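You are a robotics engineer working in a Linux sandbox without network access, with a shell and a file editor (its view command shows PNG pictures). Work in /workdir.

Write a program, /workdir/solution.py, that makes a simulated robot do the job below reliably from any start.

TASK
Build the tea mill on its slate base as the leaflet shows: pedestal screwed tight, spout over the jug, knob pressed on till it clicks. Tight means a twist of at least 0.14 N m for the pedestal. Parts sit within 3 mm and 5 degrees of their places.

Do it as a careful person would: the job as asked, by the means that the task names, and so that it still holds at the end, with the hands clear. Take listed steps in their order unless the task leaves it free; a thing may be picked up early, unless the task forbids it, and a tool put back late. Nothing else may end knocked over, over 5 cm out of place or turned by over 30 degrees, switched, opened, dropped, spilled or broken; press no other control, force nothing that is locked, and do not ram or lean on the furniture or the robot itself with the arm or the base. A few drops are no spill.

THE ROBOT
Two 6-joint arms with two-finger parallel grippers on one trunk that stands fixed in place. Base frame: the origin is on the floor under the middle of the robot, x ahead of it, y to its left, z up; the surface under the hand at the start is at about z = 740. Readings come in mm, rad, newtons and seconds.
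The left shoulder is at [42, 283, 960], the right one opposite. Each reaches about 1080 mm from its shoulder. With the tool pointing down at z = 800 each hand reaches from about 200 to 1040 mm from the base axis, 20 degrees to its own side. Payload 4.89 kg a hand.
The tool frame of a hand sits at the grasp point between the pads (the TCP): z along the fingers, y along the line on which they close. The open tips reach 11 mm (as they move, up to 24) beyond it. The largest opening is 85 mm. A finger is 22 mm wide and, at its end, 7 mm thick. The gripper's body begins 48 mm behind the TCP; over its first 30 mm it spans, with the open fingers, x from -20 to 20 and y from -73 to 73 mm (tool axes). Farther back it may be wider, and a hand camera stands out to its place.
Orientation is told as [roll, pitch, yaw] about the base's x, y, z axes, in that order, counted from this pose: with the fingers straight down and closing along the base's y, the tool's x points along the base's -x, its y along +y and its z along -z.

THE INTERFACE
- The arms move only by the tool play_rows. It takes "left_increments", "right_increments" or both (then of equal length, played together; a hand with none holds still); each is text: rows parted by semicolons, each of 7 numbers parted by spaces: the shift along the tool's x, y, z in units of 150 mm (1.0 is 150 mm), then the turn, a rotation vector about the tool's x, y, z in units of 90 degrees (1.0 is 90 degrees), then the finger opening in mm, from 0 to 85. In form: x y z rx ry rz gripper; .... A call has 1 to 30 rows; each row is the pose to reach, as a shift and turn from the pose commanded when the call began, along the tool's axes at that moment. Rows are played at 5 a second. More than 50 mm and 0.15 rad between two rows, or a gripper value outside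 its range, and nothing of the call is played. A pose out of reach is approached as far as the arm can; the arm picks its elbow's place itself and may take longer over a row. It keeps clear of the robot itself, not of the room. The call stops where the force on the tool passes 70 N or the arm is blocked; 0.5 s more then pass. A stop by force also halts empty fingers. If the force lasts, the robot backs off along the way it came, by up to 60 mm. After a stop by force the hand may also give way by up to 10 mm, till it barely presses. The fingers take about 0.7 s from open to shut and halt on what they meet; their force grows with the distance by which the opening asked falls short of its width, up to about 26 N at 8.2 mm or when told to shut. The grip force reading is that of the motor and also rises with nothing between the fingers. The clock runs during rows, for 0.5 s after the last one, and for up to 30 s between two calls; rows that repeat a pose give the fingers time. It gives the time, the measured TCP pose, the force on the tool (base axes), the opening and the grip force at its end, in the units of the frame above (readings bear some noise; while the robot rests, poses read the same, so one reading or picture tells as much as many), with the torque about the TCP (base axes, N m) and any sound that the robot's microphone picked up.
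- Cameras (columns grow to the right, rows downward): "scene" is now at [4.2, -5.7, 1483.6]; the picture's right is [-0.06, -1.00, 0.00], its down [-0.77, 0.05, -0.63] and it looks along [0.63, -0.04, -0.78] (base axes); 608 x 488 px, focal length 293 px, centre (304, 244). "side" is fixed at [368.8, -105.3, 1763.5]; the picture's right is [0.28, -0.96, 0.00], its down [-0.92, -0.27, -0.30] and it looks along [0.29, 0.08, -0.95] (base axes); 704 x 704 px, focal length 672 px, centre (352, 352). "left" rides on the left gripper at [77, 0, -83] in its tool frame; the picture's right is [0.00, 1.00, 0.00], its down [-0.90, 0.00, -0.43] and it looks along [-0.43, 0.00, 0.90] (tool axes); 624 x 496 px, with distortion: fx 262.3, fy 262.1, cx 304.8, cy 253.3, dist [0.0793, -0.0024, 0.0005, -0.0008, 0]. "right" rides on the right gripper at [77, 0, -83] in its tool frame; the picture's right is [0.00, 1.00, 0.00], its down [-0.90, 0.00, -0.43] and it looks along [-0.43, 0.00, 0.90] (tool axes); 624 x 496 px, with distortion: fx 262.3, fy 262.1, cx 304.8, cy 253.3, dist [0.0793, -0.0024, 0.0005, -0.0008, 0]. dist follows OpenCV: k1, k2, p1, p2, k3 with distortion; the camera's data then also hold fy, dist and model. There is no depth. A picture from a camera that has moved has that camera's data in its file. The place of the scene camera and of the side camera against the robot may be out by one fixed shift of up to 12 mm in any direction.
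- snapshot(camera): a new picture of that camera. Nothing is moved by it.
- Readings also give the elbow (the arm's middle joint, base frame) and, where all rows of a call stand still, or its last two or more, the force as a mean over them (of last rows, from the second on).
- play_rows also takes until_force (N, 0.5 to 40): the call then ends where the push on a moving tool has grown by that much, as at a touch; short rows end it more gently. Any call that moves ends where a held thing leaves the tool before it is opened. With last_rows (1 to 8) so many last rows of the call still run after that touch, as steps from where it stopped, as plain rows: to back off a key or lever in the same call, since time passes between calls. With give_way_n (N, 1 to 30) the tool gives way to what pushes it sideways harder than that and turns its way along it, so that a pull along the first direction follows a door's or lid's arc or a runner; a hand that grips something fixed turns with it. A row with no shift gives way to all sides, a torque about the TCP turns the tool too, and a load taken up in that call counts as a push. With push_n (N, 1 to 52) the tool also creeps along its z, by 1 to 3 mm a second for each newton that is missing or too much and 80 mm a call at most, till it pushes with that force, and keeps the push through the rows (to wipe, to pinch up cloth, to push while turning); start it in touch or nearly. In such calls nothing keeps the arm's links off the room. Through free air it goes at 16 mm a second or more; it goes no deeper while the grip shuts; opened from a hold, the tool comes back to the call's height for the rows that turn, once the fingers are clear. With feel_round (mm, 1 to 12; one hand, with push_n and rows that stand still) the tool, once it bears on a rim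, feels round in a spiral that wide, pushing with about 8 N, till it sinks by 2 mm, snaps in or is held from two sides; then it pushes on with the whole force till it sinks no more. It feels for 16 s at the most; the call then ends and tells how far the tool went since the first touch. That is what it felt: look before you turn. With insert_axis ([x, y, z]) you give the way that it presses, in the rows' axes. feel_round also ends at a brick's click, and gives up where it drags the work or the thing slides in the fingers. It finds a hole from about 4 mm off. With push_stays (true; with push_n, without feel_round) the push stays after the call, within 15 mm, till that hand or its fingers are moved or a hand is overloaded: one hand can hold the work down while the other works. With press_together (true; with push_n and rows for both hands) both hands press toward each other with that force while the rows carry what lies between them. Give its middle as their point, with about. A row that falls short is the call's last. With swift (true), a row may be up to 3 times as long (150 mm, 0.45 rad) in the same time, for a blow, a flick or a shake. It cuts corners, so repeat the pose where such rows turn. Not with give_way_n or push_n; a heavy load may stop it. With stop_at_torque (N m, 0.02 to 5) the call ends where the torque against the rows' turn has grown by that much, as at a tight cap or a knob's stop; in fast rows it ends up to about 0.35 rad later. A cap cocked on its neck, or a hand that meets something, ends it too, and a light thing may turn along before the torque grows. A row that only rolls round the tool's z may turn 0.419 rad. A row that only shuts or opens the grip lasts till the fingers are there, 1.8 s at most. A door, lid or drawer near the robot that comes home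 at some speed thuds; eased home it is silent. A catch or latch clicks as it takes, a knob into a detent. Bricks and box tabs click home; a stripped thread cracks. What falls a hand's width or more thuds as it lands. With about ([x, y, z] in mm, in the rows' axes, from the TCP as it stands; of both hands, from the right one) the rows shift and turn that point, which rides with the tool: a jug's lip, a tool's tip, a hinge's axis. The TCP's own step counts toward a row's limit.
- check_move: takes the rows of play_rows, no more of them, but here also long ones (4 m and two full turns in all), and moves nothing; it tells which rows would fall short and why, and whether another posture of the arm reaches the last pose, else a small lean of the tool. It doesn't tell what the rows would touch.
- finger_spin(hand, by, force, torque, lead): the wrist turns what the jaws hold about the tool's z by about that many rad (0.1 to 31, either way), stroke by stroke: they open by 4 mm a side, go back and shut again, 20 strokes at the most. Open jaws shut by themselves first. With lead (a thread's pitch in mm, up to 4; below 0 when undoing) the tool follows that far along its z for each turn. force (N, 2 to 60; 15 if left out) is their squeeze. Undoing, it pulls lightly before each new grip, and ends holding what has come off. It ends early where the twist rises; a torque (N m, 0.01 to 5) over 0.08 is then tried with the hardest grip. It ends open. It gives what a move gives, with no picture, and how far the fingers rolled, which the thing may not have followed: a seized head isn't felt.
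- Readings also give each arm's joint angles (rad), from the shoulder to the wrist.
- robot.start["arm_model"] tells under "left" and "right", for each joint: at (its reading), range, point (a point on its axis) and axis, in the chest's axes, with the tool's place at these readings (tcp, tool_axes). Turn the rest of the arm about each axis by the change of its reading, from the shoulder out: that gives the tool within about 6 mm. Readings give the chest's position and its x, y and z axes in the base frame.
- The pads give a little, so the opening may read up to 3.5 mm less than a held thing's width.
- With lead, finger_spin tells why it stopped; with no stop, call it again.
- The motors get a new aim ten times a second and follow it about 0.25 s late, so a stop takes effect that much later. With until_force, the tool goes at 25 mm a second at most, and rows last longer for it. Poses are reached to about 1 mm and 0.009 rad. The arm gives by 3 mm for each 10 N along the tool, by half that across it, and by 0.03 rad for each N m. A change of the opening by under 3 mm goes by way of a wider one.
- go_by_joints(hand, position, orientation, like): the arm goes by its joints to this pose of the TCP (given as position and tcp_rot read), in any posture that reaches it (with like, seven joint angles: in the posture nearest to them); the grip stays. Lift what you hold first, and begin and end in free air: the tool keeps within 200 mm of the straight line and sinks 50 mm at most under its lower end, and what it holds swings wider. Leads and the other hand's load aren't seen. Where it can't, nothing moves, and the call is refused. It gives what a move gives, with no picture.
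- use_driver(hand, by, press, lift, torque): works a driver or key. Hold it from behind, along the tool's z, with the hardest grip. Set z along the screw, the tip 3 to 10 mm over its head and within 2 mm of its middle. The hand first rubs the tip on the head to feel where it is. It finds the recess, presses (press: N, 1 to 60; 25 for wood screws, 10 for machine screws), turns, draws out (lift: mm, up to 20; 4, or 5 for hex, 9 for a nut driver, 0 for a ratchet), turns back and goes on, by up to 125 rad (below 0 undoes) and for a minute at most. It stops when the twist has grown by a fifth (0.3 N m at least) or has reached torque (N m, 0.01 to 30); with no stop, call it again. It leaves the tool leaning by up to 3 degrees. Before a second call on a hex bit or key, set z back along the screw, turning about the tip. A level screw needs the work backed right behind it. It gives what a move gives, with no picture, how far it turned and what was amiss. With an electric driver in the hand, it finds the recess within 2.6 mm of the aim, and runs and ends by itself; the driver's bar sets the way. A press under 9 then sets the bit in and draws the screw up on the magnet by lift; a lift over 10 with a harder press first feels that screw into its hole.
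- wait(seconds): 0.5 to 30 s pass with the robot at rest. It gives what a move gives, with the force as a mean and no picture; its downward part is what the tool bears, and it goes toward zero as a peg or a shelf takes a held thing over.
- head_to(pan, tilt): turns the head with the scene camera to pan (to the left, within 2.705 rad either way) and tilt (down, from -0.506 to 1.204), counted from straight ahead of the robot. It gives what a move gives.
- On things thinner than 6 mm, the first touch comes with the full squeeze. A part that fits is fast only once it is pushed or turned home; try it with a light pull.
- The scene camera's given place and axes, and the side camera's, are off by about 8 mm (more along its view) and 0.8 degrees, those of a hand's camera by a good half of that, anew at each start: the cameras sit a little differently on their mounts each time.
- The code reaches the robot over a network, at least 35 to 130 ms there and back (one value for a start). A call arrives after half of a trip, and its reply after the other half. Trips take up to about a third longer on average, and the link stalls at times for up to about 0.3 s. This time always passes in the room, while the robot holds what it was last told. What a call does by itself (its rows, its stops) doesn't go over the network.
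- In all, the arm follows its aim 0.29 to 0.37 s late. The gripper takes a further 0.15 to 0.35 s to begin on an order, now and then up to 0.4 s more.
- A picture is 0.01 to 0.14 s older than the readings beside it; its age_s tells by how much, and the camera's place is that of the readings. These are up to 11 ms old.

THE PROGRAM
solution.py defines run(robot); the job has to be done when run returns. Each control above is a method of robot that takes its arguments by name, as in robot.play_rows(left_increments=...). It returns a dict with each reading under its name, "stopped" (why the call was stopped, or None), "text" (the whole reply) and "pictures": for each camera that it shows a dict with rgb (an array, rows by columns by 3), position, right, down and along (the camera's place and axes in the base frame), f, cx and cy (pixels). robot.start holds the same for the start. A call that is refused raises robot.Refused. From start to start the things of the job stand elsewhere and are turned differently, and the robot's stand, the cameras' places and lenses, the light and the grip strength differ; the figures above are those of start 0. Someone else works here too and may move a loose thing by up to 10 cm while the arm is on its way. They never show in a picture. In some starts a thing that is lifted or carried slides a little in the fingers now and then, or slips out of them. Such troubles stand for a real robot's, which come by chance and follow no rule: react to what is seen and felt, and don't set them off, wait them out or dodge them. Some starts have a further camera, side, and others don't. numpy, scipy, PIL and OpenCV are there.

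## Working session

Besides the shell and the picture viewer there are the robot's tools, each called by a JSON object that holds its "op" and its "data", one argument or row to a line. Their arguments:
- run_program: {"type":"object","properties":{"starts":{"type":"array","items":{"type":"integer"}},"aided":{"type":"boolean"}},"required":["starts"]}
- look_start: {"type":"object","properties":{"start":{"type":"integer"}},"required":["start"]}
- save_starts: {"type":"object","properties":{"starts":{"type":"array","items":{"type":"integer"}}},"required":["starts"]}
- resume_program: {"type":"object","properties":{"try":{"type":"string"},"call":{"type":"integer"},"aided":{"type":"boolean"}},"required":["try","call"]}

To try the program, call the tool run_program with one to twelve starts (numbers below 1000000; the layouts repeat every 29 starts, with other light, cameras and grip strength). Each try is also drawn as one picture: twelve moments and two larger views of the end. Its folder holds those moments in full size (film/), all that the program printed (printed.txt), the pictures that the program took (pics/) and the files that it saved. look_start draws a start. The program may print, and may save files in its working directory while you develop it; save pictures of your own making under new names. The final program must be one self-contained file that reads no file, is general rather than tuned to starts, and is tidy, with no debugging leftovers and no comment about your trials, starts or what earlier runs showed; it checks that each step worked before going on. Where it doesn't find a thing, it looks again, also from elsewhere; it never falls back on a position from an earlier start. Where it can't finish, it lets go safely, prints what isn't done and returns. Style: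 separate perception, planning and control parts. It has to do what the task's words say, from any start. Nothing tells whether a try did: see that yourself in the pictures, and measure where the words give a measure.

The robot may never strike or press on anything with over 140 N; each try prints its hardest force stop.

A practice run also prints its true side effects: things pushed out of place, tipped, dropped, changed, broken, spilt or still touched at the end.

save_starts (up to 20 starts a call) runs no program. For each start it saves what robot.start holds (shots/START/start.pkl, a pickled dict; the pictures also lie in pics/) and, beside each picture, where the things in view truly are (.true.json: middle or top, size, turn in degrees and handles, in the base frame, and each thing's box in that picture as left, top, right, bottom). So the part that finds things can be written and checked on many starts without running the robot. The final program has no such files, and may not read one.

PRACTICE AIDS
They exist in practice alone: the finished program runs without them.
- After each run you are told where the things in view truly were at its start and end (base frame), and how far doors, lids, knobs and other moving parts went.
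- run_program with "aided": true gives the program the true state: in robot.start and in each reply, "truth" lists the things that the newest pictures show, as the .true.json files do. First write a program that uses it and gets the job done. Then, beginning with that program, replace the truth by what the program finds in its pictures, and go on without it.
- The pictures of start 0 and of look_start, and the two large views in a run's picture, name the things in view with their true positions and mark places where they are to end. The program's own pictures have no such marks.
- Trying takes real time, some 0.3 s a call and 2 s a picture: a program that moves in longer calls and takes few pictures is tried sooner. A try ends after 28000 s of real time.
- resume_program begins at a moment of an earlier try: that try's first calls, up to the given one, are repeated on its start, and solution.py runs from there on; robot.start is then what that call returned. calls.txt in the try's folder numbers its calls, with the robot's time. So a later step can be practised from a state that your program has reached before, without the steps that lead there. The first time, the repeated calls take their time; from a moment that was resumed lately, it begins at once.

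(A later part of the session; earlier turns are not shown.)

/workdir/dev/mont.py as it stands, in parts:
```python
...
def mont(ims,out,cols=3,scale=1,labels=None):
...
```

```bash
cd /workdir; cat src/a_head.py src/b_shapes.py src/c_fit.py
```

```text
"""Build the tea mill on its slate base, as its leaflet shows.

Order of the leaflet: pedestal (screwed on the stud), jug and cups, spout dish,
seal ring and valve core, pot, strainer, lid, knob (pressed on).

The file has these parts, each using only the ones before it:
geometry, catalogue of shapes, perception, planning, control, and the job.
Lengths are in mm, angles in rad, forces in N.
"""
from dataclasses import dataclass, field, replace

import cv2
import numpy as np
from scipy import ndimage
from scipy.spatial.transform import Rotation


# =============================================================================
# Geometry
# =============================================================================

UP = np.array([0.0, 0.0, 1.0])
TOOL_DOWN = np.diag([-1.0, 1.0, -1.0])


def norm(vectors):
    return np.linalg.norm(vectors, axis=-1)


def unit(vectors):
    vectors = np.asarray(vectors, float)
    return vectors / np.maximum(norm(vectors), 1e-9)[..., None]


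def wrap(angle):
    return (angle + np.pi) % (2 * np.pi) - np.pi


def heading(angle):
    """Level unit vector(s) at the given angle(s) from the x axis."""
    return np.stack([np.cos(angle), np.sin(angle), np.zeros_like(angle, float)], -1)


def turn(vector):
    """Rotation matrix of a rotation vector."""
    return cv2.Rodrigues(np.asarray(vector, float))[0]


def turn_vector(matrix):
    return Rotation.from_matrix(matrix).as_rotvec()


def swing(source, target):
    """The shortest rotation that takes one unit vector to another."""
    axis = np.cross(source, target)
    angle = np.arctan2(norm(axis), np.dot(source, target))
    if norm(axis) < 1e-9:
        axis = np.cross(source, [0.6, 0.8, 0.0])
    return turn(unit(axis) * angle)


def tool_axes(yaw, pitch=0.0, roll=0.0):
    """Axes of a tool whose orientation is told as the robot tells it."""
    return Rotation.from_euler("xyz", [roll, pitch, yaw]).as_matrix() @ TOOL_DOWN


@dataclass(frozen=True, eq=False)
class Pose:
    """A frame: its origin and its axes (columns) in the frame that holds it."""
    origin: np.ndarray = field(default_factory=lambda: np.zeros(3))
    axes: np.ndarray = field(default_factory=lambda: np.eye(3))

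    def __matmul__(self, inner):
        return Pose(self.outward(inner.origin), self.axes @ inner.axes)

    def inverse(self):
        return Pose(-self.origin @ self.axes, self.axes.T)

    def outward(self, points):
        return np.asarray(points, float) @ self.axes.T + self.origin

    def inward(self, points):
        return (np.asarray(points, float) - self.origin) @ self.axes

    def shifted(self, shift):
        return Pose(self.origin + shift, self.axes)

    def twisted(self, twist):
        """Moved by a shift and a rotation vector, both in its own axes."""
        return self @ Pose(np.asarray(twist[:3], float), turn(twist[3:]))

    def twist_to(self, other):
        step = self.inverse() @ other
        return np.r_[step.origin, turn_vector(step.axes)]

    @property
    def axis(self):
        return self.axes[:, 2]

    @property
    def tilt(self):
        return float(np.arccos(np.clip(self.axes[2, 2], -1, 1)))

    @property
    def yaw(self):
        return float(np.arctan2(self.axes[1, 0], self.axes[0, 0]))


def level_pose(x, y, z, yaw=0.0):
    return Pose(np.array([x, y, z], float), turn(UP * yaw))


# =============================================================================
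# Catalogue: the shapes of the things, each in its own frame (z up, foot at 0)
# =============================================================================

class Lathe:
    """A body of revolution.

    The profile is a list of (radius, height) that runs outward along the
    underside, up the outside and back inward over the top.
    """
    CELL = 0.25
    MARGIN = 2.0

    def __init__(self, profile, centre=(0, 0), drawn=None):
        self.profile = np.array(profile, float)
        self.centre = np.array([*centre, 0.0])
        self.radius, self.height = self.profile.max(0)
        step = np.roll(self.profile, -1, 0) - self.profile
        self.normals = unit(step[:, ::-1] * [1, -1])
        before = np.roll(self.normals, 1, 0)
        bend = np.arctan2(before[:, 0] * self.normals[:, 1] - before[:, 1] * self.normals[:, 0],
                          (before * self.normals).sum(1))
        corners = [i for i in drawn or range(len(profile))
                   if self.profile[i, 0] > 0 and (drawn or bend[i] > 0)]
        counts = [int(np.clip(2.0 * self.profile[i, 0], 16, 56)) for i in corners]
        self._corner = np.repeat(corners, counts)
        self._ray = heading(np.concatenate([np.arange(n) * 2 * np.pi / n for n in counts]))
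        self._sharp = np.abs(bend[self._corner]) > 0.7
        sides = [] if drawn else np.flatnonzero((self.normals[:, 0] > 0.1) & (step[:, 1] > 2.5))
        counts = [int(np.ceil(step[i, 1] / 3)) for i in sides]
        self._side = np.repeat(sides, counts).astype(int)
        share = np.array([(k + 0.5) / n for n in counts for k in range(n)]).reshape(-1, 1)
        self._side_at = self.profile[self._side] + share * step[self._side]
        self._solid = self._section()

    def _section(self):
        """Bitmap of the half section, slightly thinned so that rays may graze it."""
        size = ((self.profile.max(0) + 2 * self.MARGIN) / self.CELL).astype(int)
        outline = np.where(self.profile[:, :1] > 0, self.profile, self.profile - [self.MARGIN, 0])
        section = np.zeros(size[::-1], np.uint8)
        cv2.fillPoly(section, [np.round((outline + self.MARGIN) / self.CELL).astype(np.int32)], 1)
        return cv2.erode(section, np.ones((4, 4), np.uint8), anchor=(2, 2)) > 0

    def contains(self, points):
        points = points - self.centre
        rows, columns = self._solid.shape
        column = ((np.hypot(points[..., 0], points[..., 1]) + self.MARGIN) / self.CELL).astype(int)
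        row = ((points[..., 2] + self.MARGIN) / self.CELL).astype(int)
        return self._solid[row.clip(0, rows - 1), column.clip(0, columns - 1)]

    def hides(self, points, eye):
        """Which points the body hides from the eye."""
        middle = self.centre + UP * self.height / 2
        reach = np.hypot(self.radius, self.height / 2)
        sight = unit(eye - points)
        along = ((middle - points) * sight).sum(1)
        half = np.sqrt(np.maximum(reach ** 2 - norm(middle - points) ** 2 + along ** 2, 0))
        near, far = np.maximum(along - half, 0.8), along + half
        crossing = np.flatnonzero(far > near)
        depth = np.linspace(near[crossing], far[crossing], int(reach) + 8, axis=1)
        hidden = np.zeros(len(points), bool)
        hidden[crossing] = self.contains(
            points[crossing, None] + sight[crossing, None] * depth[..., None]).any(1)
        return hidden

    def edges(self, eye):
        """Points and directions of the outlines and creases that face the eye."""
        eye = eye - self.centre
        radius, height = self.profile[self._corner].T
        outward, upward = self._ray @ eye - radius, eye[2] - height
        facing = [self.normals[i, 0] * outward + self.normals[i, 1] * upward > 0
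                  for i in (self._corner - 1, self._corner)]
        shown = (facing[0] != facing[1]) | (facing[0] & self._sharp)
        points = [(self._ray * radius[:, None] + UP * height[:, None])[shown]]
        tangents = [(self._ray[:, [1, 0, 2]] * [-1, 1, 0])[shown]]
        (radius, height), (normal_r, normal_z) = self._side_at.T, self.normals[self._side].T
        cosine = ((normal_r * radius - normal_z * (eye[2] - height))
                  / (normal_r * (np.hypot(eye[0], eye[1]) + 1e-6)))
        grazed = np.abs(cosine) < 1
        for sign in (1, -1):
            ray = heading(np.arctan2(eye[1], eye[0]) + sign * np.arccos(cosine.clip(-1, 1)))
            points.append((ray * radius[:, None] + UP * height[:, None])[grazed])
            tangents.append((UP * normal_r[:, None] - ray * normal_z[:, None])[grazed])
        return np.concatenate(points) + self.centre, np.concatenate(tangents)


class Lines:
    """Straight edges, each given as (start, end, normal of a face it needs in view)."""

    def __init__(self, segments, spacing):
        rows = []
        for start, end, normal in np.array(segments, float):
            count = max(2, int(norm(end - start) / spacing))
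            rows += [(start + (end - start) * (k + 0.5) / count, unit(end - start), normal)
                     for k in range(count)]
        self._points, self._tangents, self._normals = np.array(rows).transpose(1, 0, 2)

    def hides(self, points, eye):
        return np.zeros(len(points), bool)

    def edges(self, eye):
        shown = (unit(eye - self._points) * self._normals).sum(1) > 0.05
        return self._points[shown], self._tangents[shown]


def slab_edges(length, width, height, spacing):
    corners = np.array([[1, 1, 0], [-1, 1, 0], [-1, -1, 0], [1, -1, 0]]) * [length / 2, width / 2, 0]
    segments = []
    for start, end in zip(corners, np.roll(corners, -1, 0)):
        segments.append((start + UP * height, end + UP * height, UP))
        segments.append((start, end, unit(start + end)))
    return Lines(segments, spacing)


@dataclass(frozen=True, eq=False)
class Shape:
    """How a thing looks: its pieces, the first being its body."""
    name: str
    pieces: tuple
    round: bool = True

    @property
    def body(self):
        return self.pieces[0]

    def hides(self, points, eye):
        return np.any([piece.hides(points, eye) for piece in self.pieces], 0)

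    def edges(self, eye):
        """Points and directions of the edges that an eye at this place sees."""
        points, tangents = map(np.concatenate, zip(*(piece.edges(eye) for piece in self.pieces)))
        seen = ~self.hides(points, eye)
        return points[seen], tangents[seen]


def recess(centre, radius):
    """A cork-floored seat sunk into the slate."""
    floor = radius - 1.4
    return Lathe([(0, 10), (radius + 8, 10), (radius + 8, SLATE_TOP), (radius, SLATE_TOP),
                  (floor, SEAT_FLOOR), (0, SEAT_FLOOR)], centre, drawn=(3, 4))


SLATE_SIZE = (260.0, 150.0)
SLATE_TOP, SEAT_FLOOR = 20.0, 16.0
STUD_AT, JUG_AT, CUPS_AT = (-75.0, 12.0), (3.0, 12.0), ((88.0, 37.0), (88.0, -37.0))
BOARD_TOP = 8.0

PROFILES = dict(
    pedestal=[(0, 12), (4.2, 12), (4.2, 0), (24, 0), (24, 6), (18, 12), (18, 46), (22, 53), (22, 56), (7.5, 56), (7.5, 62), (0, 63.5)],
    jug=[(0, 0), (20, 0), (20, 5), (27, 11), (28, 56), (25, 56), (24, 13), (14, 7), (0, 7)],
    cup=[(0, 0), (13, 0), (13, 5), (20, 11), (24, 22), (25, 36), (22, 36), (21, 22), (17, 12), (10, 8), (0, 8)],
    dish=[(0, 0), (24, 0), (41, 9), (42, 22), (38, 22), (38, 13), (10, 13), (10, 31), (5.5, 31), (5.5, 18), (0, 18)],
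    ring=[(11, 0), (20, 0), (20, 8), (11, 8)],
    core=[(0, 0), (4.5, 0), (4.5, 11), (8, 11), (8, 24), (6.5, 26), (0, 26)],
    pot=[(11, 0), (27, 0), (29, 4), (29, 58), (25.5, 58), (25.5, 8), (11, 6)],
    strainer=[(0, 0), (24, 0), (24, 22), (29, 22), (29, 31), (22, 31), (22, 2), (0, 2)],
    lid=[(0, 0), (21, 0), (21, 6), (29, 6), (29, 14), (4, 14), (4, 22), (0, 22)],
    knob=[(0, 9), (4.2, 9), (4.2, 0), (9, 0), (10, 14), (6.5, 20), (0, 20)],
    boss=[(5.5, 0), (11, 0), (11, 13), (5.5, 13)],
)
SHAPES = {name: Shape(name, (Lathe(profile),)) for name, profile in PROFILES.items()}
SLATE = Shape("slate", (
    slab_edges(*SLATE_SIZE, SLATE_TOP, 6),
    Lathe([(0, 18), (4, 18), (4, 30.5), (3, 32), (0, 32)], STUD_AT),
    recess(JUG_AT, 22.3), *(recess(at, 15.6) for at in CUPS_AT)), round=False)


@dataclass(frozen=True, eq=False)
class Thing:
    """A shape at a pose; `support` is the share of its edges that were seen there."""
    shape: Shape
    pose: Pose
    support: float = 0.0

    def at(self, pose):
        return replace(self, pose=pose)

    def hides(self, points, eye):
        return self.shape.hides(self.pose.inward(points), self.pose.inward(eye))


# =============================================================================
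# Perception: pictures, and fitting shapes to their edges
# =============================================================================

CAMERA_IN_TOOL = np.array([76.8, 0.0, -83.4])
CAMERA_AXES = turn([-0.3483, -0.3490, 1.5425])


def fingertip(gap):
    """How far the fingertips reach beyond the TCP at this opening."""
    return float(np.interp(gap, [0, 20, 40, 58, 70, 85], [24.0, 23.9, 22.4, 19.4, 16.2, 10.8]))


def gripper_boxes(gap):
    """The gripper as boxes (low corner, high corner) in the tool frame."""
    tip, inner = fingertip(gap), gap / 2
    finger = np.array([[(-11, inner, tip - 38), (11, inner + 7.5, tip)],
                       [(-9, inner, tip - 40), (9, inner + 14, tip - 5)],
                       [(-19, inner + 2, tip - 58), (19, inner + 26, tip - 36)],
                       [(-20, min(inner, 14), -80), (20, 52 + gap / 4, tip - 54)]])
    mirrored = finger * [1, -1, 1]
    palm = [[(-34, -38, -142), (34, 38, -50)]]
    return np.concatenate([finger, np.sort(mirrored, 1), palm])


class Mount:
    """How a hand camera really sits, against where the robot says it does."""

    def __init__(self):
        self.error = np.zeros(6)
        self.colour_balance = np.ones(3)


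class Picture:
    """One picture of a hand camera, with the tool's pose as it was taken."""

    def __init__(self, shot, tool, gap, mount):
        self.rgb = np.asarray(shot["rgb"])
        self.tool, self.gap, self.mount = tool, gap, mount
        self.focal = np.array([shot["f"], shot.get("fy", shot["f"])], float)
        self.centre = np.array([shot["cx"], shot["cy"]], float)
        self.distortion = np.array(shot.get("dist", np.zeros(5)), float)
        self.size = np.array(self.rgb.shape[1::-1])
        told = np.stack([shot["right"], shot["down"], shot["along"]], 1)
        self.nominal = Pose(tool.outward(CAMERA_IN_TOOL), Rotation.from_matrix(told).as_matrix())
        self.tone = cv2.GaussianBlur(np.log(self.rgb.astype(np.float32) + 30), (0, 0), 0.6)
        self.boxes = gripper_boxes(gap)

    @property
    def camera(self):
        return self.nominal.twisted(self.mount.error)

    def project(self, points):
        """Pixel places of points; those behind or far beside the view land outside."""
        local = self.camera.inward(points)
        depth = np.maximum(local[..., 2], 1e-3)
        x, y = (local[..., 0] / depth).clip(-2.5, 2.5), (local[..., 1] / depth).clip(-2.5, 2.5)
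        k1, k2, p1, p2, k3 = self.distortion
        r2 = x * x + y * y
        radial = 1 + r2 * (k1 + r2 * (k2 + r2 * k3))
        bent = np.stack([x * radial + 2 * p1 * x * y + p2 * (r2 + 2 * x * x),
                         y * radial + p1 * (r2 + 2 * y * y) + 2 * p2 * x * y], -1)
        return bent * self.focal + self.centre

    def frames(self, pixels, margin=4):
        return ((pixels > margin) & (pixels < self.size - 1 - margin)).all(-1)

    def gripper_hides(self, points):
        start = self.tool.inward(points)[:, None]
        sight = self.tool.inward(self.camera.origin) - start + 1e-9
        low, high = (self.boxes[:, 0] - start) / sight, (self.boxes[:, 1] - start) / sight
        enter, leave = np.minimum(low, high).max(-1), np.maximum(low, high).min(-1)
        return ((leave > enter) & (leave > 0) & (enter < 1)).any(1)

    def shows(self, points, obstacles=()):
        """Which points are in the picture and not hidden by the gripper or an obstacle."""
        shown = self.frames(self.project(points)) & ~self.gripper_hides(points)
        for thing in obstacles:
            shown[shown] = ~thing.hides(points[shown], self.camera.origin)
        return shown


def sample(image, pixels):
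    """Image values at pixel places of the form (rows, columns, 2)."""
    pixels = pixels.astype(np.float32)
    return cv2.remap(image, pixels[..., 0], pixels[..., 1], cv2.INTER_LINEAR,
                     borderMode=cv2.BORDER_REPLICATE)


def visible_edges(thing, picture, obstacles=()):
    """A thing's edge points in view: places, pixels, pixel normals, pixels per mm of shift."""
    points, tangents = thing.shape.edges(thing.pose.inward(picture.camera.origin))
    points, tangents = thing.pose.outward(points), tangents @ thing.pose.axes.T
    shown = picture.shows(points, obstacles)
    points, tangents = points[shown], tangents[shown]
    nudged = picture.project(points[:, None] + np.r_[np.zeros((1, 3)), 0.1 * np.eye(3)])
    pixels, slopes = nudged[:, 0], (nudged[:, 1:] - nudged[:, :1]) / 0.1
    normals = unit(np.einsum("ni,nij->nj", tangents, slopes))[:, ::-1] * [1, -1]
    return points, pixels, normals, np.einsum("nij,nj->ni", slopes, normals)


def find_edges(picture, pixels, normals, blur):
    """Offset along each normal of the likeliest edge within about `blur` pixels, and its weight."""
    step = 0.5
    reach = np.ceil((2.2 * blur + 1) / step)
    offsets = np.arange(-reach - 1, reach + 2) * step
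    beside = normals[:, ::-1] * [1, -1]
    line = pixels[:, None] + normals[:, None] * offsets[:, None]
    tones = sum(sample(picture.tone, line + shift * beside[:, None]) for shift in (-1, 0, 1)) / 3
    change = (tones[:, 2:] - tones[:, :-2]) / (2 * step)
    grey = change.mean(-1, keepdims=True)
    strength = np.sqrt(grey[..., 0] ** 2 + 2.0 * ((change - grey) ** 2).sum(-1))
    left, middle, right = strength[:, :-2], strength[:, 1:-1], strength[:, 2:]
    peak = (middle > left) & (middle >= right)
    place = offsets[2:-2] + 0.5 * step * (left - right) / np.where(peak, left - 2 * middle + right, -1)
    clarity = np.where(peak, middle ** 2 / (middle ** 2 + 0.04 ** 2), 0)
    best = (clarity * np.exp(-0.5 * (place / blur) ** 2)).argmax(1)
    rows = np.arange(len(pixels))
    return place[rows, best], clarity[rows, best]


@dataclass
class EdgeMatches:
    """Edge points of a model against the edges found near them in one picture."""
    points: np.ndarray
    slopes: np.ndarray
    offsets: np.ndarray
    clarity: np.ndarray

    def weights(self, blur):
        return self.clarity / (1 + (self.offsets / (0.7 * blur)) ** 2)

    def rates(self, frame):
        """Change of the points' pixel offsets for a twist of this frame that carries them."""
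        return np.c_[self.slopes @ frame.axes,
                     np.cross(self.points - frame.origin, self.slopes) @ frame.axes]

    @property
    def hits(self):
        return np.minimum(2 * self.clarity, 1) * np.exp(-0.5 * (self.offsets / 0.8) ** 2)


def match_edges(thing, picture, blur, obstacles=()):
    points, pixels, normals, slopes = visible_edges(thing, picture, obstacles)
    if not len(points):
        return EdgeMatches(points, slopes, np.zeros(0), np.zeros(0))
    return EdgeMatches(points, slopes, *find_edges(picture, pixels, normals, blur))


FREE = (20, 20, 20, 0.5, 0.5, 0.5)
LEVEL = (20, 20, 20, 1e-4, 1e-4, 0.5)
ON_TABLE = (20, 20, 1e-2, 1e-4, 1e-4, 0.5)
WIDE, NARROW = (4, 4, 3, 3, 2, 2, 1.4, 1.4, 1, 1), (2, 2, 1.4, 1.4, 1, 1)
EDGE_NOISE = 1.5


def fit(thing, pictures, spread=FREE, blurs=WIDE, obstacles=()):
    """Move a thing till its edges lie on the pictures' edges.

    `spread` tells how far it may stray from its given pose, along and about
    its own axes; `obstacles` gives the things that may hide it in a picture.
    """
    prior = thing.pose
    stiffness = np.diag(1 / np.array(spread, float) ** 2)
    if thing.shape.round:
        stiffness[5, 5] = 1e8
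    for blur in blurs:
        matches = [match_edges(thing, picture, blur, obstacles(picture) if obstacles else ())
                   for picture in pictures]
        normal, pull = stiffness.copy(), stiffness @ thing.pose.twist_to(prior)
        for match in matches:
            rates = match.rates(thing.pose)
            weighted = rates.T * match.weights(blur) / EDGE_NOISE ** 2
            normal += weighted @ rates
            pull += weighted @ match.offsets
        thing = thing.at(thing.pose.twisted(np.linalg.solve(normal, pull)))
    hits = np.concatenate([match.hits for match in matches])
    return replace(thing, support=float(hits.sum() / (len(hits) + 5)))


def calibrate(mounts, slate, pictures, blurs=(8, 8, 6, 4, 4, 3, 2, 2, 1.4, 1, 1, 1)):
    """Fit the cameras' mounts and the slate's pose together; gives the slate."""
    spread = np.r_[(30, 30, 4, 1e-4, 1e-4, 0.5), np.tile((4, 4, 4, 0.01, 0.01, 0.01), len(mounts))]
    stiffness = np.diag(1 / spread ** 2)
    prior = slate.pose
    for blur in blurs:
        normal = stiffness.copy()
        pull = stiffness @ np.concatenate([slate.pose.twist_to(prior)] + [-m.error for m in mounts])
        support = []
        for picture in pictures:
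            match = match_edges(slate, picture, blur)
            rates = np.zeros((len(match.points), len(spread)))
            rates[:, :6] = match.rates(slate.pose)
            column = 6 + 6 * mounts.index(picture.mount)
            rates[:, column:column + 6] = -match.rates(picture.camera)
            weighted = rates.T * match.weights(blur) / EDGE_NOISE ** 2
            normal += weighted @ rates
            pull += weighted @ match.offsets
            support.append(match.hits.sum() / (len(match.hits) + 5))
        steps = np.linalg.solve(normal, pull).reshape(-1, 6)
        slate = slate.at(slate.pose.twisted(steps[0]))
        for mount, step in zip(mounts, steps[1:]):
            mount.error = mount.error + step
    return slate, support
```

```bash
cd /workdir; cat dev/S.py dev/lib0.py dev/e5.py dev/e6.py dev/mont.py
```

```text
"dev access to the source pieces"
import glob,pickle,sys,time,json
from mont import mont
for _f in sorted(glob.glob('/workdir/src/[a-z]_*.py')): exec(compile(open(_f).read(),_f,'exec'))
np.set_printoptions(precision=3,suppress=True,linewidth=200)
gam=lambda x:(255*(x/255.)**.7).astype(np.uint8)
KEY={'pedestal':'pedestal','serving jug':'jug','sipping cup':'cup','spout dish':'dish','blue seal ring':'ring','valve core':'core','brewing pot':'pot','steel strainer':'strainer','brewing pot lid':'lid','wooden knob':'knob'}
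def pic_of(l,mounts):
    r=l[4]; gap=l[5] if len(l)>5 and np.isscalar(l[5]) else 85
    return Picture(l[2],Pose(np.array(l[3],float),tool_axes(r[2],r[1],r[0])),gap,mounts[l[1]])
def true_slate(T):
    t=[t for t in T if t['name']=='slate base'][0]
    return Thing(SLATE,level_pose(t['centre'][0],t['centre'][1],740,np.radians(t['yaw'])))
def overlay(things,pic,half=None,size=300,obstacles=(),centre=None):
    pts=[visible_edges(t,pic,obstacles)[1] for t in things]
    q=np.concatenate(pts) if len(pts) else np.zeros((0,2))
    if len(q)==0: q=pic.size[None]/2
    c=(q.max(0)+q.min(0))/2 if centre is None else centre; half=half or (np.ptp(q,axis=0).max()*.6+5)
    s=size/(2*half); M=np.array([[-s,0,size/2+s*c[0]],[0,-s,size/2+s*c[1]]])
    im=gam(cv2.warpAffine(pic.rgb[...,::-1].copy(),M,(size,size),flags=cv2.INTER_CUBIC))
    for k,p in enumerate(pts):
        for u in p@M[:,:2].T+M[:,2]: cv2.circle(im,(int(u[0]*8),int(u[1]*8)),7,[(0,255,0),(0,255,255),(255,0,255)][k%3],-1,cv2.LINE_AA,3)
    return im
import numpy as np, cv2, json, pickle, time
from scipy.spatial.transform import Rotation as Rot
R0=np.diag([-1.,1,-1])
def rot_from(rpy): return Rot.from_euler('xyz',rpy).as_matrix()@R0
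def rpy_from(R): return Rot.from_matrix(R@R0).as_euler('xyz')
def down(yaw,pitch=0,roll=0): return rot_from([roll,pitch,yaw])
class Arm:
    def __init__(s,robot,hand):
        s.r=robot; s.h=hand; s.last=robot.start; s.sync(); s.g=min(85.,float(robot.start[hand+'_finger_gap']))
    def meas(s):
        return np.array(s.last[s.h+'_position'],float), rot_from(s.last[s.h+'_tcp_rot'])
    def sync(s): s.p,s.R=s.meas()
    def rows(s,poses):
        out=[]
        for p,R,g in poses:
            d=s.R.T@(np.array(p)-s.p)/150; w=Rot.from_matrix(s.R.T@R).as_rotvec()/(np.pi/2)
            out.append(' '.join('%.5f'%v for v in [*d,*w])+' %.2f'%g)
        return '; '.join(out)
    def play(s,poses,**kw):
        s.last=s.r.play_rows(**{s.h+'_increments':s.rows(poses)},**kw)
        s.g=poses[-1][2]
        if s.last['stopped'] or 'push_n' in kw or 'give_way_n' in kw: s.sync()
        else:
            s.p,s.R=np.array(poses[-1][0],float),poses[-1][1]
            e=s.err()
            if np.linalg.norm(e[0])>8 or np.linalg.norm(e[1])>.05: print('DEVIATION',e,s.last['text']); raise SystemError('deviation')
        return s.last
    def move(s,p=None,R=None,g=None,step=45,astep=.14,hold=0,**kw):
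        p=s.p if p is None else np.array(p,float); R=s.R if R is None else R; g=s.g if g is None else g
        w=Rot.from_matrix(s.R.T@R).as_rotvec()
        n=int(max(1,np.ceil(np.linalg.norm(p-s.p)/step),np.ceil(np.linalg.norm(w)/astep)))
        P=[(s.p+(p-s.p)*k/n, s.R@Rot.from_rotvec(w*k/n).as_matrix(),g) for k in range(1,n+1)]
        P+=[P[-1]]*hold
        while P:
            r=s.play(P[:20 if len(P)>20 and np.linalg.norm(w)>2.5 else 30],**kw); P=P[20 if len(P)>20 and np.linalg.norm(w)>2.5 else 30:]
            if r['stopped']: print('STOP',s.h,r['stopped']); break
        return r
    def grip(s,g,n=4): return s.play([(s.p,s.R,g)]*n)
    def snap(s):
        r=s.r.snapshot(camera=s.h); s.snapr=r; return r['pictures'][s.h]
    def err(s):
        p,R=s.meas(); return np.round(p-s.p,2), np.round(Rot.from_matrix(R@s.R.T).as_rotvec(),4)
CAM=np.array([77.,0,-83]); CAMZ=np.array([-.43,0,.903])
def view_pose(target,dist,R,up=0.):
    "tcp position that puts target on the camera axis (up: rad toward the picture's top)"
    a=np.arcsin(.43)-up
    d=np.array([-np.sin(a),0,np.cos(a)])
    return np.array(target)-R@(CAM+d*dist)
def truth(r,name): return [t for t in r['truth'] if t['name']==name]

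def ext(g): return np.interp(g,[0,20,40,58,70,85],[24,23.9,22.4,19.4,16.2,10.8])
def brief(A,tag):
    r=A.last; h=A.h
    extra=[l for l in r['text'].split('\n') if not l.startswith(('left_','right_','chest','head','clock','left joints','right joints'))]
    print(tag,'t',r['clock'],'p',r[h+'_position'],r[h+'_tcp_rot'],'F',r[h+'_wrist_force'],'M',r[h+'_moment'],'gap',r[h+'_finger_gap'],extra)
def fine(A,p,tol=.45):
    for k in range(4):
        e=(np.array(p)-A.meas()[0])*[1,1,0]
        if np.linalg.norm(e)<tol: break
        A.move(A.p+e*.8)
G={'pedestal':(44,42),'spout dish':(19,14),'serving jug':(56,36),'sipping cup':(50,22),'blue seal ring':(40,1.5),'valve core':(16,13),'brewing pot':(58,35),'steel strainer':(58,23),'brewing pot lid':(58,6),'wooden knob':(20,4)}
def run(robot):
    np.set_printoptions(precision=3,suppress=True,linewidth=200)
    L=Arm(robot,'left'); Rr=Arm(robot,'right')
    log=[]
    def shot(A,name):
        pic=A.snap(); log.append((name,A.h,pic,A.last[A.h+'_position'],A.last[A.h+'_tcp_rot'],A.last[A.h+'_finger_gap'],A.snapr['truth']))
        return A.snapr
    L.move([450,450,1050]); 
    def base(A,u,v):
        t=truth(A.snapr,'slate base')[0]; a=np.radians(t['yaw'])
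        return np.array(t['centre'][:2])+[np.cos(a)*u-np.sin(a)*v,np.sin(a)*u+np.cos(a)*v],a
    def pick(A,name,yaw,near=None,off=0):
        w,tip=G[name]
        ts=truth(robot.start,name); t=ts[near or 0]; c=np.array(t['centre'])
        A.move([A.p[0],A.p[1],max(A.p[2],980)])
        A.move([c[0],c[1],980],down(yaw),g=min(85,w+18)); A.move([c[0],c[1],t['foot_top_z'][1]+50],hold=1)
        t=min(truth(shot(A,name+' above'),name),key=lambda t:np.linalg.norm(t['centre']-c)); c=np.array(t['centre'])
        a=np.radians(t['yaw']); c[:2]-=off*np.array([np.cos(a),np.sin(a)])
        z=t['foot_top_z'][0]+tip+ext(w)
        A.move([c[0],c[1],A.p[2]]); A.move([c[0],c[1],z],step=15); fine(A,c)
        shot(A,name+' before'); A.grip(0,1); brief(A,name+' grip'); h=A.meas()[0][2]-t['foot_top_z'][0]
        A.move([c[0],c[1],980]); brief(A,' lifted')
        return h,a
    def place(A,name,h,uv,zs,yaw,clear,f=5):
        xy,a=base(A,*uv)
        A.move([*xy,A.p[2]],down(yaw),hold=1); shot(A,name+' carried'); xy,a=base(A,*uv)
        A.move([*xy,zs+h+clear+4],step=25,hold=1); fine(A,[*xy,0]); shot(A,name+' over'); brief(A,f' over {xy}')
        A.move(A.p-[0,0,clear+9],step=3,until_force=f); brief(A,' down'); print('   bottom at',A.meas()[0][2]-h)
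        if A.meas()[0][2]-h>zs+3 and name!='pedestal':
            A.play([(A.p,A.R,0)]*2,push_n=8,feel_round=4); brief(A,' feel'); print('   bottom at',A.meas()[0][2]-h)
    def release(A,name):
        A.grip(min(85,G[name][0]+10),1); A.sync(); brief(A,' open'); A.move(A.p+[0,0,60],hold=1); r=shot(A,name+' after'); print('  TRUE',[(t['centre'],t['foot_top_z'],t['yaw'],t['tilt']) for t in truth(r,name)])
    try:
        A=Rr
        h,_=pick(A,'pedestal',0); place(A,'pedestal',h,(-75,12),759,0,13)
        A.play([(A.p,A.R,0)]*3,push_n=6); brief(A,' push'); print('   bottom at',A.meas()[0][2]-h)
        for k in range(8):
            A.last=robot.finger_spin(hand='right',by=12,force=20,torque=.2,lead=1.25); A.sync(); A.g=A.last['right_finger_gap']; brief(A,' spin')
            r=shot(A,'spun'); print('  TRUE',[(t['centre'],t['foot_top_z'],t['yaw'],t['tilt']) for t in truth(r,'pedestal')])
            if A.last['stopped'] or truth(r,'pedestal')[0]['foot_top_z'][0]<759.5: break
        release(A,'pedestal')
        h,_=pick(A,'serving jug',1.2); place(A,'serving jug',h,(3,12),755.5,1.57,4); release(A,'serving jug')
        h,_=pick(A,'sipping cup',0,0); place(A,'sipping cup',h,(88,37),755.5,0,4); release(A,'sipping cup')
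        h,_=pick(A,'sipping cup',0,1); place(A,'sipping cup',h,(88,-37),755.5,0,4); release(A,'sipping cup')
        h,a=pick(A,'spout dish',1.0,off=11); place(A,'spout dish',h,(-75,12),816,1.0+base(A,0,0)[1]-a,7); release(A,'spout dish')
        A.move([450,-450,1050],down(0)); A=L
        h,_=pick(A,'blue seal ring',0); place(A,'blue seal ring',h,(-75,12),825,0,24); release(A,'blue seal ring')
        h,_=pick(A,'valve core',0); place(A,'valve core',h,(-75,12),837,0,11); release(A,'valve core')
        h,_=pick(A,'brewing pot',-1.2); place(A,'brewing pot',h,(-75,12),833,0,31); release(A,'brewing pot')
        h,_=pick(A,'steel strainer',0); place(A,'steel strainer',h,(-75,12),869,0,24); release(A,'steel strainer')
        h,_=pick(A,'brewing pot lid',0); place(A,'brewing pot lid',h,(-75,12),895,0,7); release(A,'brewing pot lid')
        h,_=pick(A,'wooden knob',0); place(A,'wooden knob',h,(-75,12),908,0,11)
        for f in (8,14,20,26):
            A.play([(A.p,A.R,0)]*5,push_n=f); brief(A,' push'); print('   bottom at',A.meas()[0][2]-h)
            if 'click' in A.last['text']: break
        release(A,'wooden knob')
        A.move([500,300,1050])
    finally: pickle.dump(log,open('log.pkl','wb'))
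def run(robot):
    L=Arm(robot,'left'); Rr=Arm(robot,'right')
    log=[]
    def shot(A,name):
        pic=A.snap(); log.append((name,A.h,pic,A.last[A.h+'_position'],A.last[A.h+'_tcp_rot'],A.last[A.h+'_finger_gap'],A.snapr['truth']))
    def both(pl,pr):
        n=int(np.ceil(max(np.linalg.norm(np.array(pl)-L.p),np.linalg.norm(np.array(pr)-Rr.p))/48))
        rows=lambda A,p:A.rows([(A.p+(np.array(p)-A.p)*min(k,n)/n,down(0),85) for k in range(1,n+2)])
        L.last=Rr.last=robot.play_rows(left_increments=rows(L,pl),right_increments=rows(Rr,pr))
        L.p,Rr.p=np.array(pl,float),np.array(pr,float); L.R=Rr.R=down(0)
    for x,y in ((570,130),(720,130),(720,-130),(570,-130),(420,-130),(420,130)):
        both([x,y+260,1010],[x,y-260,1010]); shot(L,'survey'); shot(Rr,'survey')
    t=truth(robot.start,'slate base')[0]; a=np.radians(t['yaw']); c=np.array([t['centre'][0]+30*np.cos(a),t['centre'][1]+30*np.sin(a),760])
    L.move([420,480,1010])
    for A,s in ((Rr,-1),(L,1)):
        for yaw,pitch,dist in ((0,0.2,170),(1.5,0.25,180),(0,-0.25,200),(-1.5,0.,190)):
            R=down(yaw*s,pitch); p=view_pose(c,dist,R,up=.2); p[2]=max(p[2],855)
            A.move(p,R,hold=1); shot(A,'cal')
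        if A is Rr: A.move([420,-480,1010])
    pickle.dump((log,robot.start['truth'],robot.start['arm_model']),open('log.pkl','wb'))
import sys,cv2,numpy as np,glob
def mont(ims,out,cols=3,scale=1,labels=None):
    ims=[cv2.resize(i,None,fx=scale,fy=scale,interpolation=cv2.INTER_CUBIC if scale>1 else cv2.INTER_AREA) if scale!=1 else i.copy() for i in ims]
    h=max(i.shape[0] for i in ims); w=max(i.shape[1] for i in ims)
    rows=(len(ims)+cols-1)//cols
    M=np.zeros((rows*h,cols*w,3),np.uint8)
    for k,i in enumerate(ims):
        if i.ndim==2: i=cv2.cvtColor(i,cv2.COLOR_GRAY2BGR)
        y,x=k//cols*h,k%cols*w
        M[y:y+i.shape[0],x:x+i.shape[1]]=i
        if labels: cv2.putText(M,str(labels[k]),(x+3,y+14),0,.45,(0,255,255),1)
    cv2.imwrite(out,M)
if __name__=='__main__':
    out,cols,scale=sys.argv[1],int(sys.argv[2]),float(sys.argv[3])
    fs=sys.argv[4:]
    mont([cv2.imread(f) for f in fs],out,cols,scale,[f.split('/')[-1] for f in fs])
```

```bash
cd /workdir; cat > dev/t1.py <<'E'
from S import *
s=sys.argv[1]
log,T,am=pickle.load(open(f'runs/010_start{s}/log.pkl','rb'))
mont([l[2]['rgb'][:330,:,::-1] for l in log[:12]],'tmp/a.png',3,1)
E
python3 dev/t1.py 40; python3 -c "
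import pickle
st=pickle.load(open('shots/11/start.pkl','rb'))
print(st.keys()); print(st['pictures'].keys()); print(st['text'][:300])
print(st['arm_model'])
"
```

```text
dict_keys(['stopped', 'text', 'clock', 'left_position', 'left_tcp_rot', 'left_wrist_force', 'left_moment', 'left_finger_gap', 'left_gripper_force', 'left_joint angles', 'left_elbow', 'right_position', 'right_tcp_rot', 'right_wrist_force', 'right_moment', 'right_finger_gap', 'right_gripper_force', 'right_joint angles', 'right_elbow', 'chest position', 'chest axes', 'head pan, tilt', 'pictures', 'arm_model'])
dict_keys(['scene', 'right', 'left', 'side'])
clock: 0.0
left_position: [609.9, 292.1, 1020.4]
left_tcp_rot: [0.0, -0.001, 0.0]
left_wrist_force: [0.1, 0.8, -1.0]
left_moment: [-0.03, 0.01, -0.01]
left_finger_gap: 85.6
left_gripper_force: 0.0
left_joint angles: [-0.01, 0.175, 0.0, 1.696, 1.871, 1.571, -0.01]
left_elbow: [135.3, 417.1, 1378.5]
r
{'left': {'at': [-0.01134, 0.17471, 0.0, 1.69681, 1.87187, 1.57045, -0.01117], 'range': [[-2.96706, 2.96706], [-1.65806, 1.95477], [0.0, 0.0], [0.03491, 2.86234], [-1.15192, 4.76475], [-2.96706, 2.96706], [-3.05433, 3.05433]], 'point': [[60.0, 420.0, 0.0], [61.6, 282.0, 0.0], [61.6, 282.0, 0.0], [134.0, 413.8, 418.5], [508.3, 418.1, 302.4], [509.8, 291.1, 302.4], [609.8, 292.2, 202.5]], 'axis': [[0.0, 0.0, -1.0], [-0.0113, 0.9999, 0.0], [0.0, 0.0, 0.0], [-0.0113, 0.9999, 0.0], [0.0113, -0.9999, 0.0], [0.9999, 0.0113, 0.0003], [-0.0003, 0.0003, 1.0]], 'slides': [False, False, False, False, False, False, False], 'tcp': [609.9, 292.1, 60.4], 'tool_axes': [[-1.0, -0.0002, -0.0003], [-0.0002, 1.0, -0.0003], [0.0003, -0.0003, -1.0]]}, 'right': {'at': [0.23736, 0.08238, 0.0, 1.66086, 1.74341, 1.5708, 0.23754], 'range': [[-2.96706, 2.96706], [-1.65806, 1.95477], [0.0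, 0.0], [0.03491, 2.86234], [-1.15192, 4.76475], [-2.96706, 2.96706], [-3.05433, 3.05433]], 'point': [[60.0, -420.0, 0.0], [27.5, -285.9, 0.0], [27.5, -285.9, 0.0], [92.4, -405.0, 423.6], [467.7, -314.1, 356.3], [437.8, -190.7, 356.3], [535.0, -167.2, 256.3]], 'axis': [[0.0, 0.0, 1.0], [-0.2352, 0.9719, 0.0], [0.0, 0.0, 0.0], [-0.2352, 0.9719, 0.0], [0.2352, -0.9719, 0.0], [-0.9719, -0.2352, -0.0001], [0.0001, 0.0, -1.0]], 'slides': [False, False, False, False, False, False, False], 'tcp': [535.0, -167.2, 114.2], 'tool_axes': [[-1.0, 0.0, -0.0001], [0.0, 1.0, 0.0], [0.0001, 0.0, -1.0]]}}
```

View /workdir/tmp/a.png

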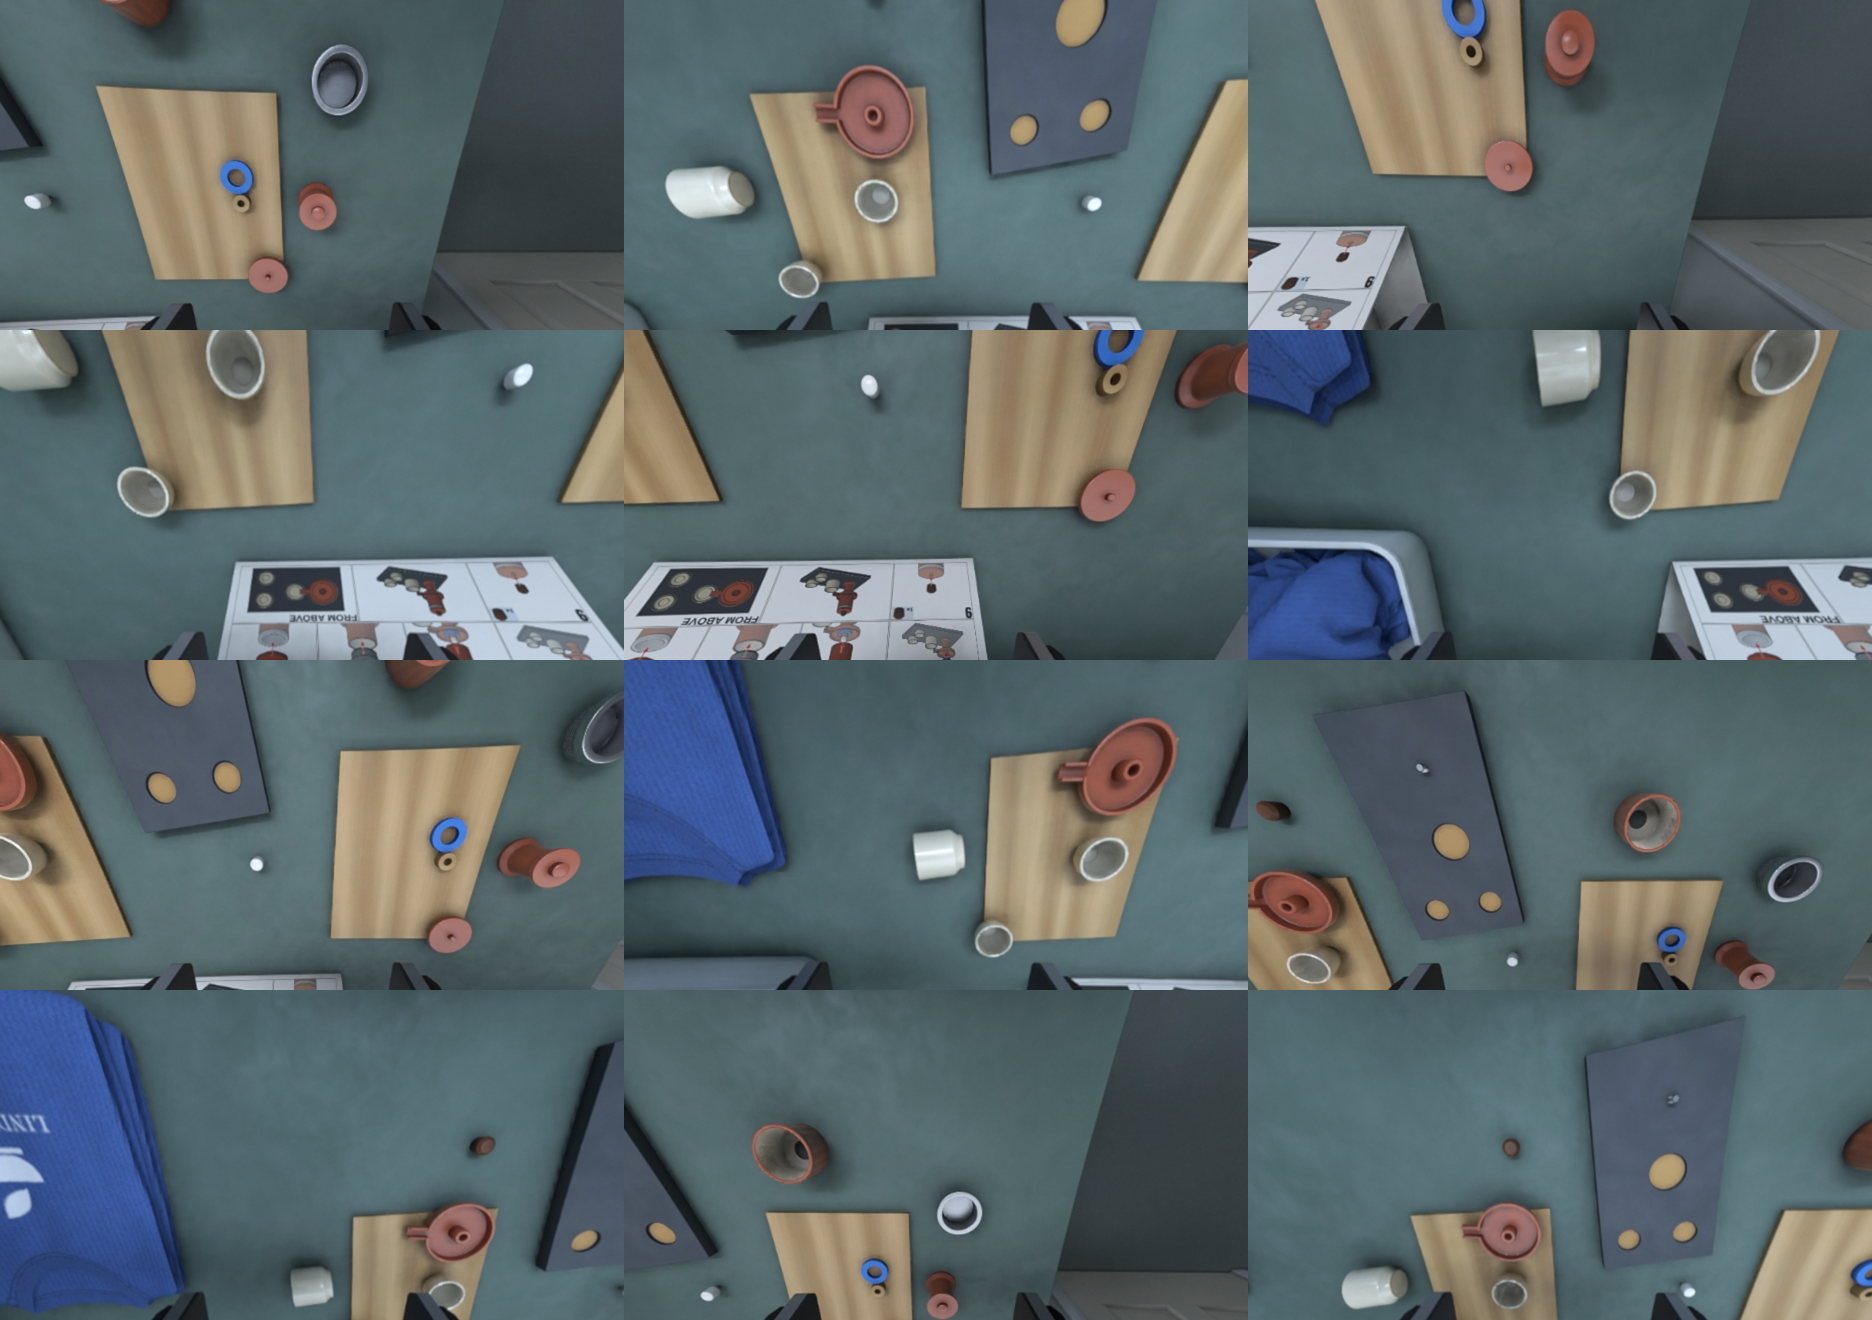

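```bash
cd /workdir; cat > dev/t2.py <<'E'
from S import *
log=pickle.load(open('runs/005_start0/log.pkl','rb'))
if isinstance(log,tuple): log=log[0]
T=pickle.load(open('shots/0/start.pkl','rb'))
import glob
T=[]
for f in glob.glob('shots/0/pics/*.true.json'):
    for t in json.load(open(f)):
        if not any(u['name']==t['name'] and u['centre']==t['centre'] for u in T): T.append(t)
print([l[0] for l in log])
for t in T: print(t)
E
python3 dev/t2.py 2>&1 | cut -c1-260 | head -40
```

```text
Traceback (most recent call last):
  File "/workdir/dev/t2.py", line 9, in <module>
    if not any(u['name']==t['name'] and u['centre']==t['centre'] for u in T): T.append(t)
           ~~~^^^^^^^^^^^^^^^^^^^^^^^^^^^^^^^^^^^^^^^^^^^^^^^^^^^^^^^^^^^^^^
  File "/workdir/dev/t2.py", line 9, in <genexpr>
    if not any(u['name']==t['name'] and u['centre']==t['centre'] for u in T): T.append(t)
               ~^^^^^^^^
TypeError: string indices must be integers, not 'str'
```

```bash
cd /workdir; ls shots/0/pics; head -c 700 shots/0/pics/000_side.true.json; python3 - <<'E'
import pickle
log=pickle.load(open('runs/005_start0/log.pkl','rb'))
print(type(log),len(log)); print([(l[0],l[1]) for l in log])
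log=pickle.load(open('runs/008_start0/log.pkl','rb'))
print([(l[0],l[1]) for l in log])
log,T,am=pickle.load(open('runs/010_start40/log.pkl','rb'))
for t in T: print(t)
E
```

```text
000_left.json
000_left.png
000_left.true.json
000_right.json
000_right.png
000_right.true.json
000_scene.json
000_scene.png
000_scene.true.json
000_side.json
000_side.png
000_side.true.json
{"time_s": 0.0, "things": [{"name": "slate base", "centre": [585.0, -30.0, 756.0], "size": [260.0, 150.0, 32.0], "yaw": -90.0, "tilt": 0, "foot_top_z": [740.0, 772.0], "box": [247, 345, 437, 484]}, {"name": "spout dish", "centre": [534.0, -283.0, 763.0], "size": [106.0, 84.0, 31.0], "yaw": -4.0, "tilt": 0, "foot_top_z": [748.0, 779.0], "box": [468, 454, 527, 527]}, {"name": "blue seal ring", "centre": [789.0, 223.0, 744.0], "size": [40.0, 40.0, 8.0], "yaw": 165.0, "tilt": 0, "foot_top_z": [740.0, 748.0], "box": [220, 246, 244, 269]}, {"name": "valve core", "centre": [694.0, -16.0, 753.0], "size": [16.0, 16.0, 26.0], "yaw": 131.0, "tilt": 0, "foot_top_z": [740.0, 766.0], "box": [349, 338, 359<class 'list'> 36
[('leaf', 'right'), ('leaf', 'right'), ('leaf', 'right'), ('leaf', 'right'), ('leaf', 'right'), ('leaf', 'right'), ('leaf', 'right'), ('leaf', 'right'), ('leaf', 'right'), ('slate base', 'right'), ('slate base', 'right'), ('slate base', 'right'), ('slate base', 'right'), ('slate base', 'right'), ('slate base', 'right'), ('spout dish', 'right'), ('spout dish', 'right'), ('valve core', 'right'), ('valve core', 'right'), ('serving jug', 'right'), ('serving jug', 'right'), ('sipping cup', 'right'), ('sipping cup', 'right'), ('sipping cup', 'right'), ('pedestal', 'right'), ('pedestal', 'right'), ('wooden knob', 'right'), ('wooden knob', 'right'), ('blue seal ring', 'left'), ('blue seal ring', 'left'), ('brewing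 pot', 'left'), ('brewing pot', 'left'), ('steel strainer', 'left'), ('steel strainer', 'left'), ('brewing pot lid', 'left'), ('brewing pot lid', 'left')]
[('pedestal above', 'right'), ('pedestal before', 'right'), ('pedestal carried', 'right'), ('pedestal over', 'right'), ('spun', 'right'), ('spun', 'right'), ('spun', 'right'), ('pedestal after', 'right'), ('serving jug above', 'right'), ('serving jug before', 'right'), ('serving jug carried', 'right'), ('serving jug over', 'right'), ('serving jug after', 'right'), ('sipping cup above', 'right'), ('sipping cup before', 'right'), ('sipping cup carried', 'right'), ('sipping cup over', 'right'), ('sipping cup after', 'right'), ('sipping cup above', 'right'), ('sipping cup before', 'right'), ('sipping cup carried', 'right'), ('sipping cup over', 'right'), ('sipping cup after', 'right'), ('spout dish above', 'right'), ('spout dish before', 'right'), ('spout dish carried', 'right'), ('spout dish over', 'right'), ('spout dish after', 'right'), ('blue seal ring above', 'left'), ('blue seal ring before', 'left'), ('blue seal ring carried', 'left'), ('blue seal ring over', 'left'), ('blue seal ring after', 'left'), ('valve core above', 'left'), ('valve core before', 'left'), ('valve core carried', 'left'), ('valve core over', 'left'), ('valve core after', 'left'), ('brewing pot above', 'left'), ('brewing pot before', 'left'), ('brewing pot carried', 'left'), ('brewing pot over', 'left'), ('brewing pot after', 'left'), ('steel strainer above', 'left'), ('steel strainer before', 'left'), ('steel strainer carried', 'left'), ('steel strainer over', 'left'), ('steel strainer after', 'left'), ('brewing pot lid above', 'left'), ('brewing pot lid before', 'left'), ('brewing pot lid carried', 'left'), ('brewing pot lid over', 'left'), ('brewing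 pot lid after', 'left'), ('wooden knob above', 'left'), ('wooden knob before', 'left'), ('wooden knob carried', 'left'), ('wooden knob over', 'left')]
{'name': 'slate base', 'centre': [406.0, -1.0, 756.0], 'size': [260.0, 150.0, 32.0], 'yaw': 10.0, 'tilt': 0, 'foot_top_z': [740.0, 772.0]}
{'name': 'spout dish', 'centre': [485.0, -199.0, 763.0], 'size': [106.0, 84.0, 31.0], 'yaw': -91.0, 'tilt': 0, 'foot_top_z': [748.0, 779.0]}
{'name': 'blue seal ring', 'centre': [549.0, 312.0, 752.0], 'size': [40.0, 40.0, 8.0], 'yaw': 171.0, 'tilt': 0, 'foot_top_z': [748.0, 756.0]}
{'name': 'valve core', 'centre': [582.0, 75.0, 753.0], 'size': [16.0, 16.0, 26.0], 'yaw': -32.0, 'tilt': 0, 'foot_top_z': [740.0, 766.0]}
{'name': 'brewing pot', 'centre': [381.0, 241.0, 769.0], 'size': [58.0, 58.0, 58.0], 'yaw': 96.0, 'tilt': 0, 'foot_top_z': [740.0, 798.0]}
{'name': 'steel strainer', 'centre': [453.0, 432.0, 755.0], 'size': [58.0, 58.0, 31.0], 'yaw': 108.0, 'tilt': 0, 'foot_top_z': [740.0, 771.0]}
{'name': 'brewing pot lid', 'centre': [687.0, 343.0, 759.0], 'size': [58.0, 58.0, 22.0], 'yaw': -132.0, 'tilt': 0, 'foot_top_z': [748.0, 770.0]}
{'name': 'serving jug', 'centre': [570.0, -378.0, 766.0], 'size': [56.0, 56.0, 56.0], 'yaw': -174.0, 'tilt': 89, 'foot_top_z': [726.0, 807.0]}
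{'name': 'sipping cup', 'centre': [574.0, -191.0, 766.0], 'size': [50.0, 50.0, 36.0], 'yaw': -72.0, 'tilt': 0, 'foot_top_z': [748.0, 784.0]}
{'name': 'sipping cup', 'centre': [684.0, -302.0, 766.0], 'size': [50.0, 50.0, 36.0], 'yaw': -137.0, 'tilt': 0, 'foot_top_z': [748.0, 784.0]}
{'name': 'pedestal', 'centre': [581.0, 411.0, 772.0], 'size': [48.0, 48.0, 64.0], 'yaw': -64.0, 'tilt': 0, 'foot_top_z': [740.0, 803.0]}
{'name': 'wooden knob', 'centre': [379.0, -180.0, 750.0], 'size': [20.0, 20.0, 20.0], 'yaw': -100.0, 'tilt': 0, 'foot_top_z': [740.0, 760.0]}
{'name': 'mill parts board', 'centre': [580.0, 270.0, 750.0], 'size': [190.0, 240.0, 21.0], 'yaw': -90.0, 'tilt': 0, 'foot_top_z': [740.0, 761.0]}
{'name': 'mill ware board', 'centre': [583.0, -220.0, 744.0], 'size': [190.0, 240.0, 8.0], 'yaw': -86.0, 'tilt': 0, 'foot_top_z': [740.0, 748.0]}
{'name': 'tea mill leaflet', 'centre': [868.0, -13.0, 873.0], 'size': [420.0, 193.0, 265.0], 'yaw': -89.0, 'tilt': 0, 'foot_top_z': [740.0, 1005.0]}
```

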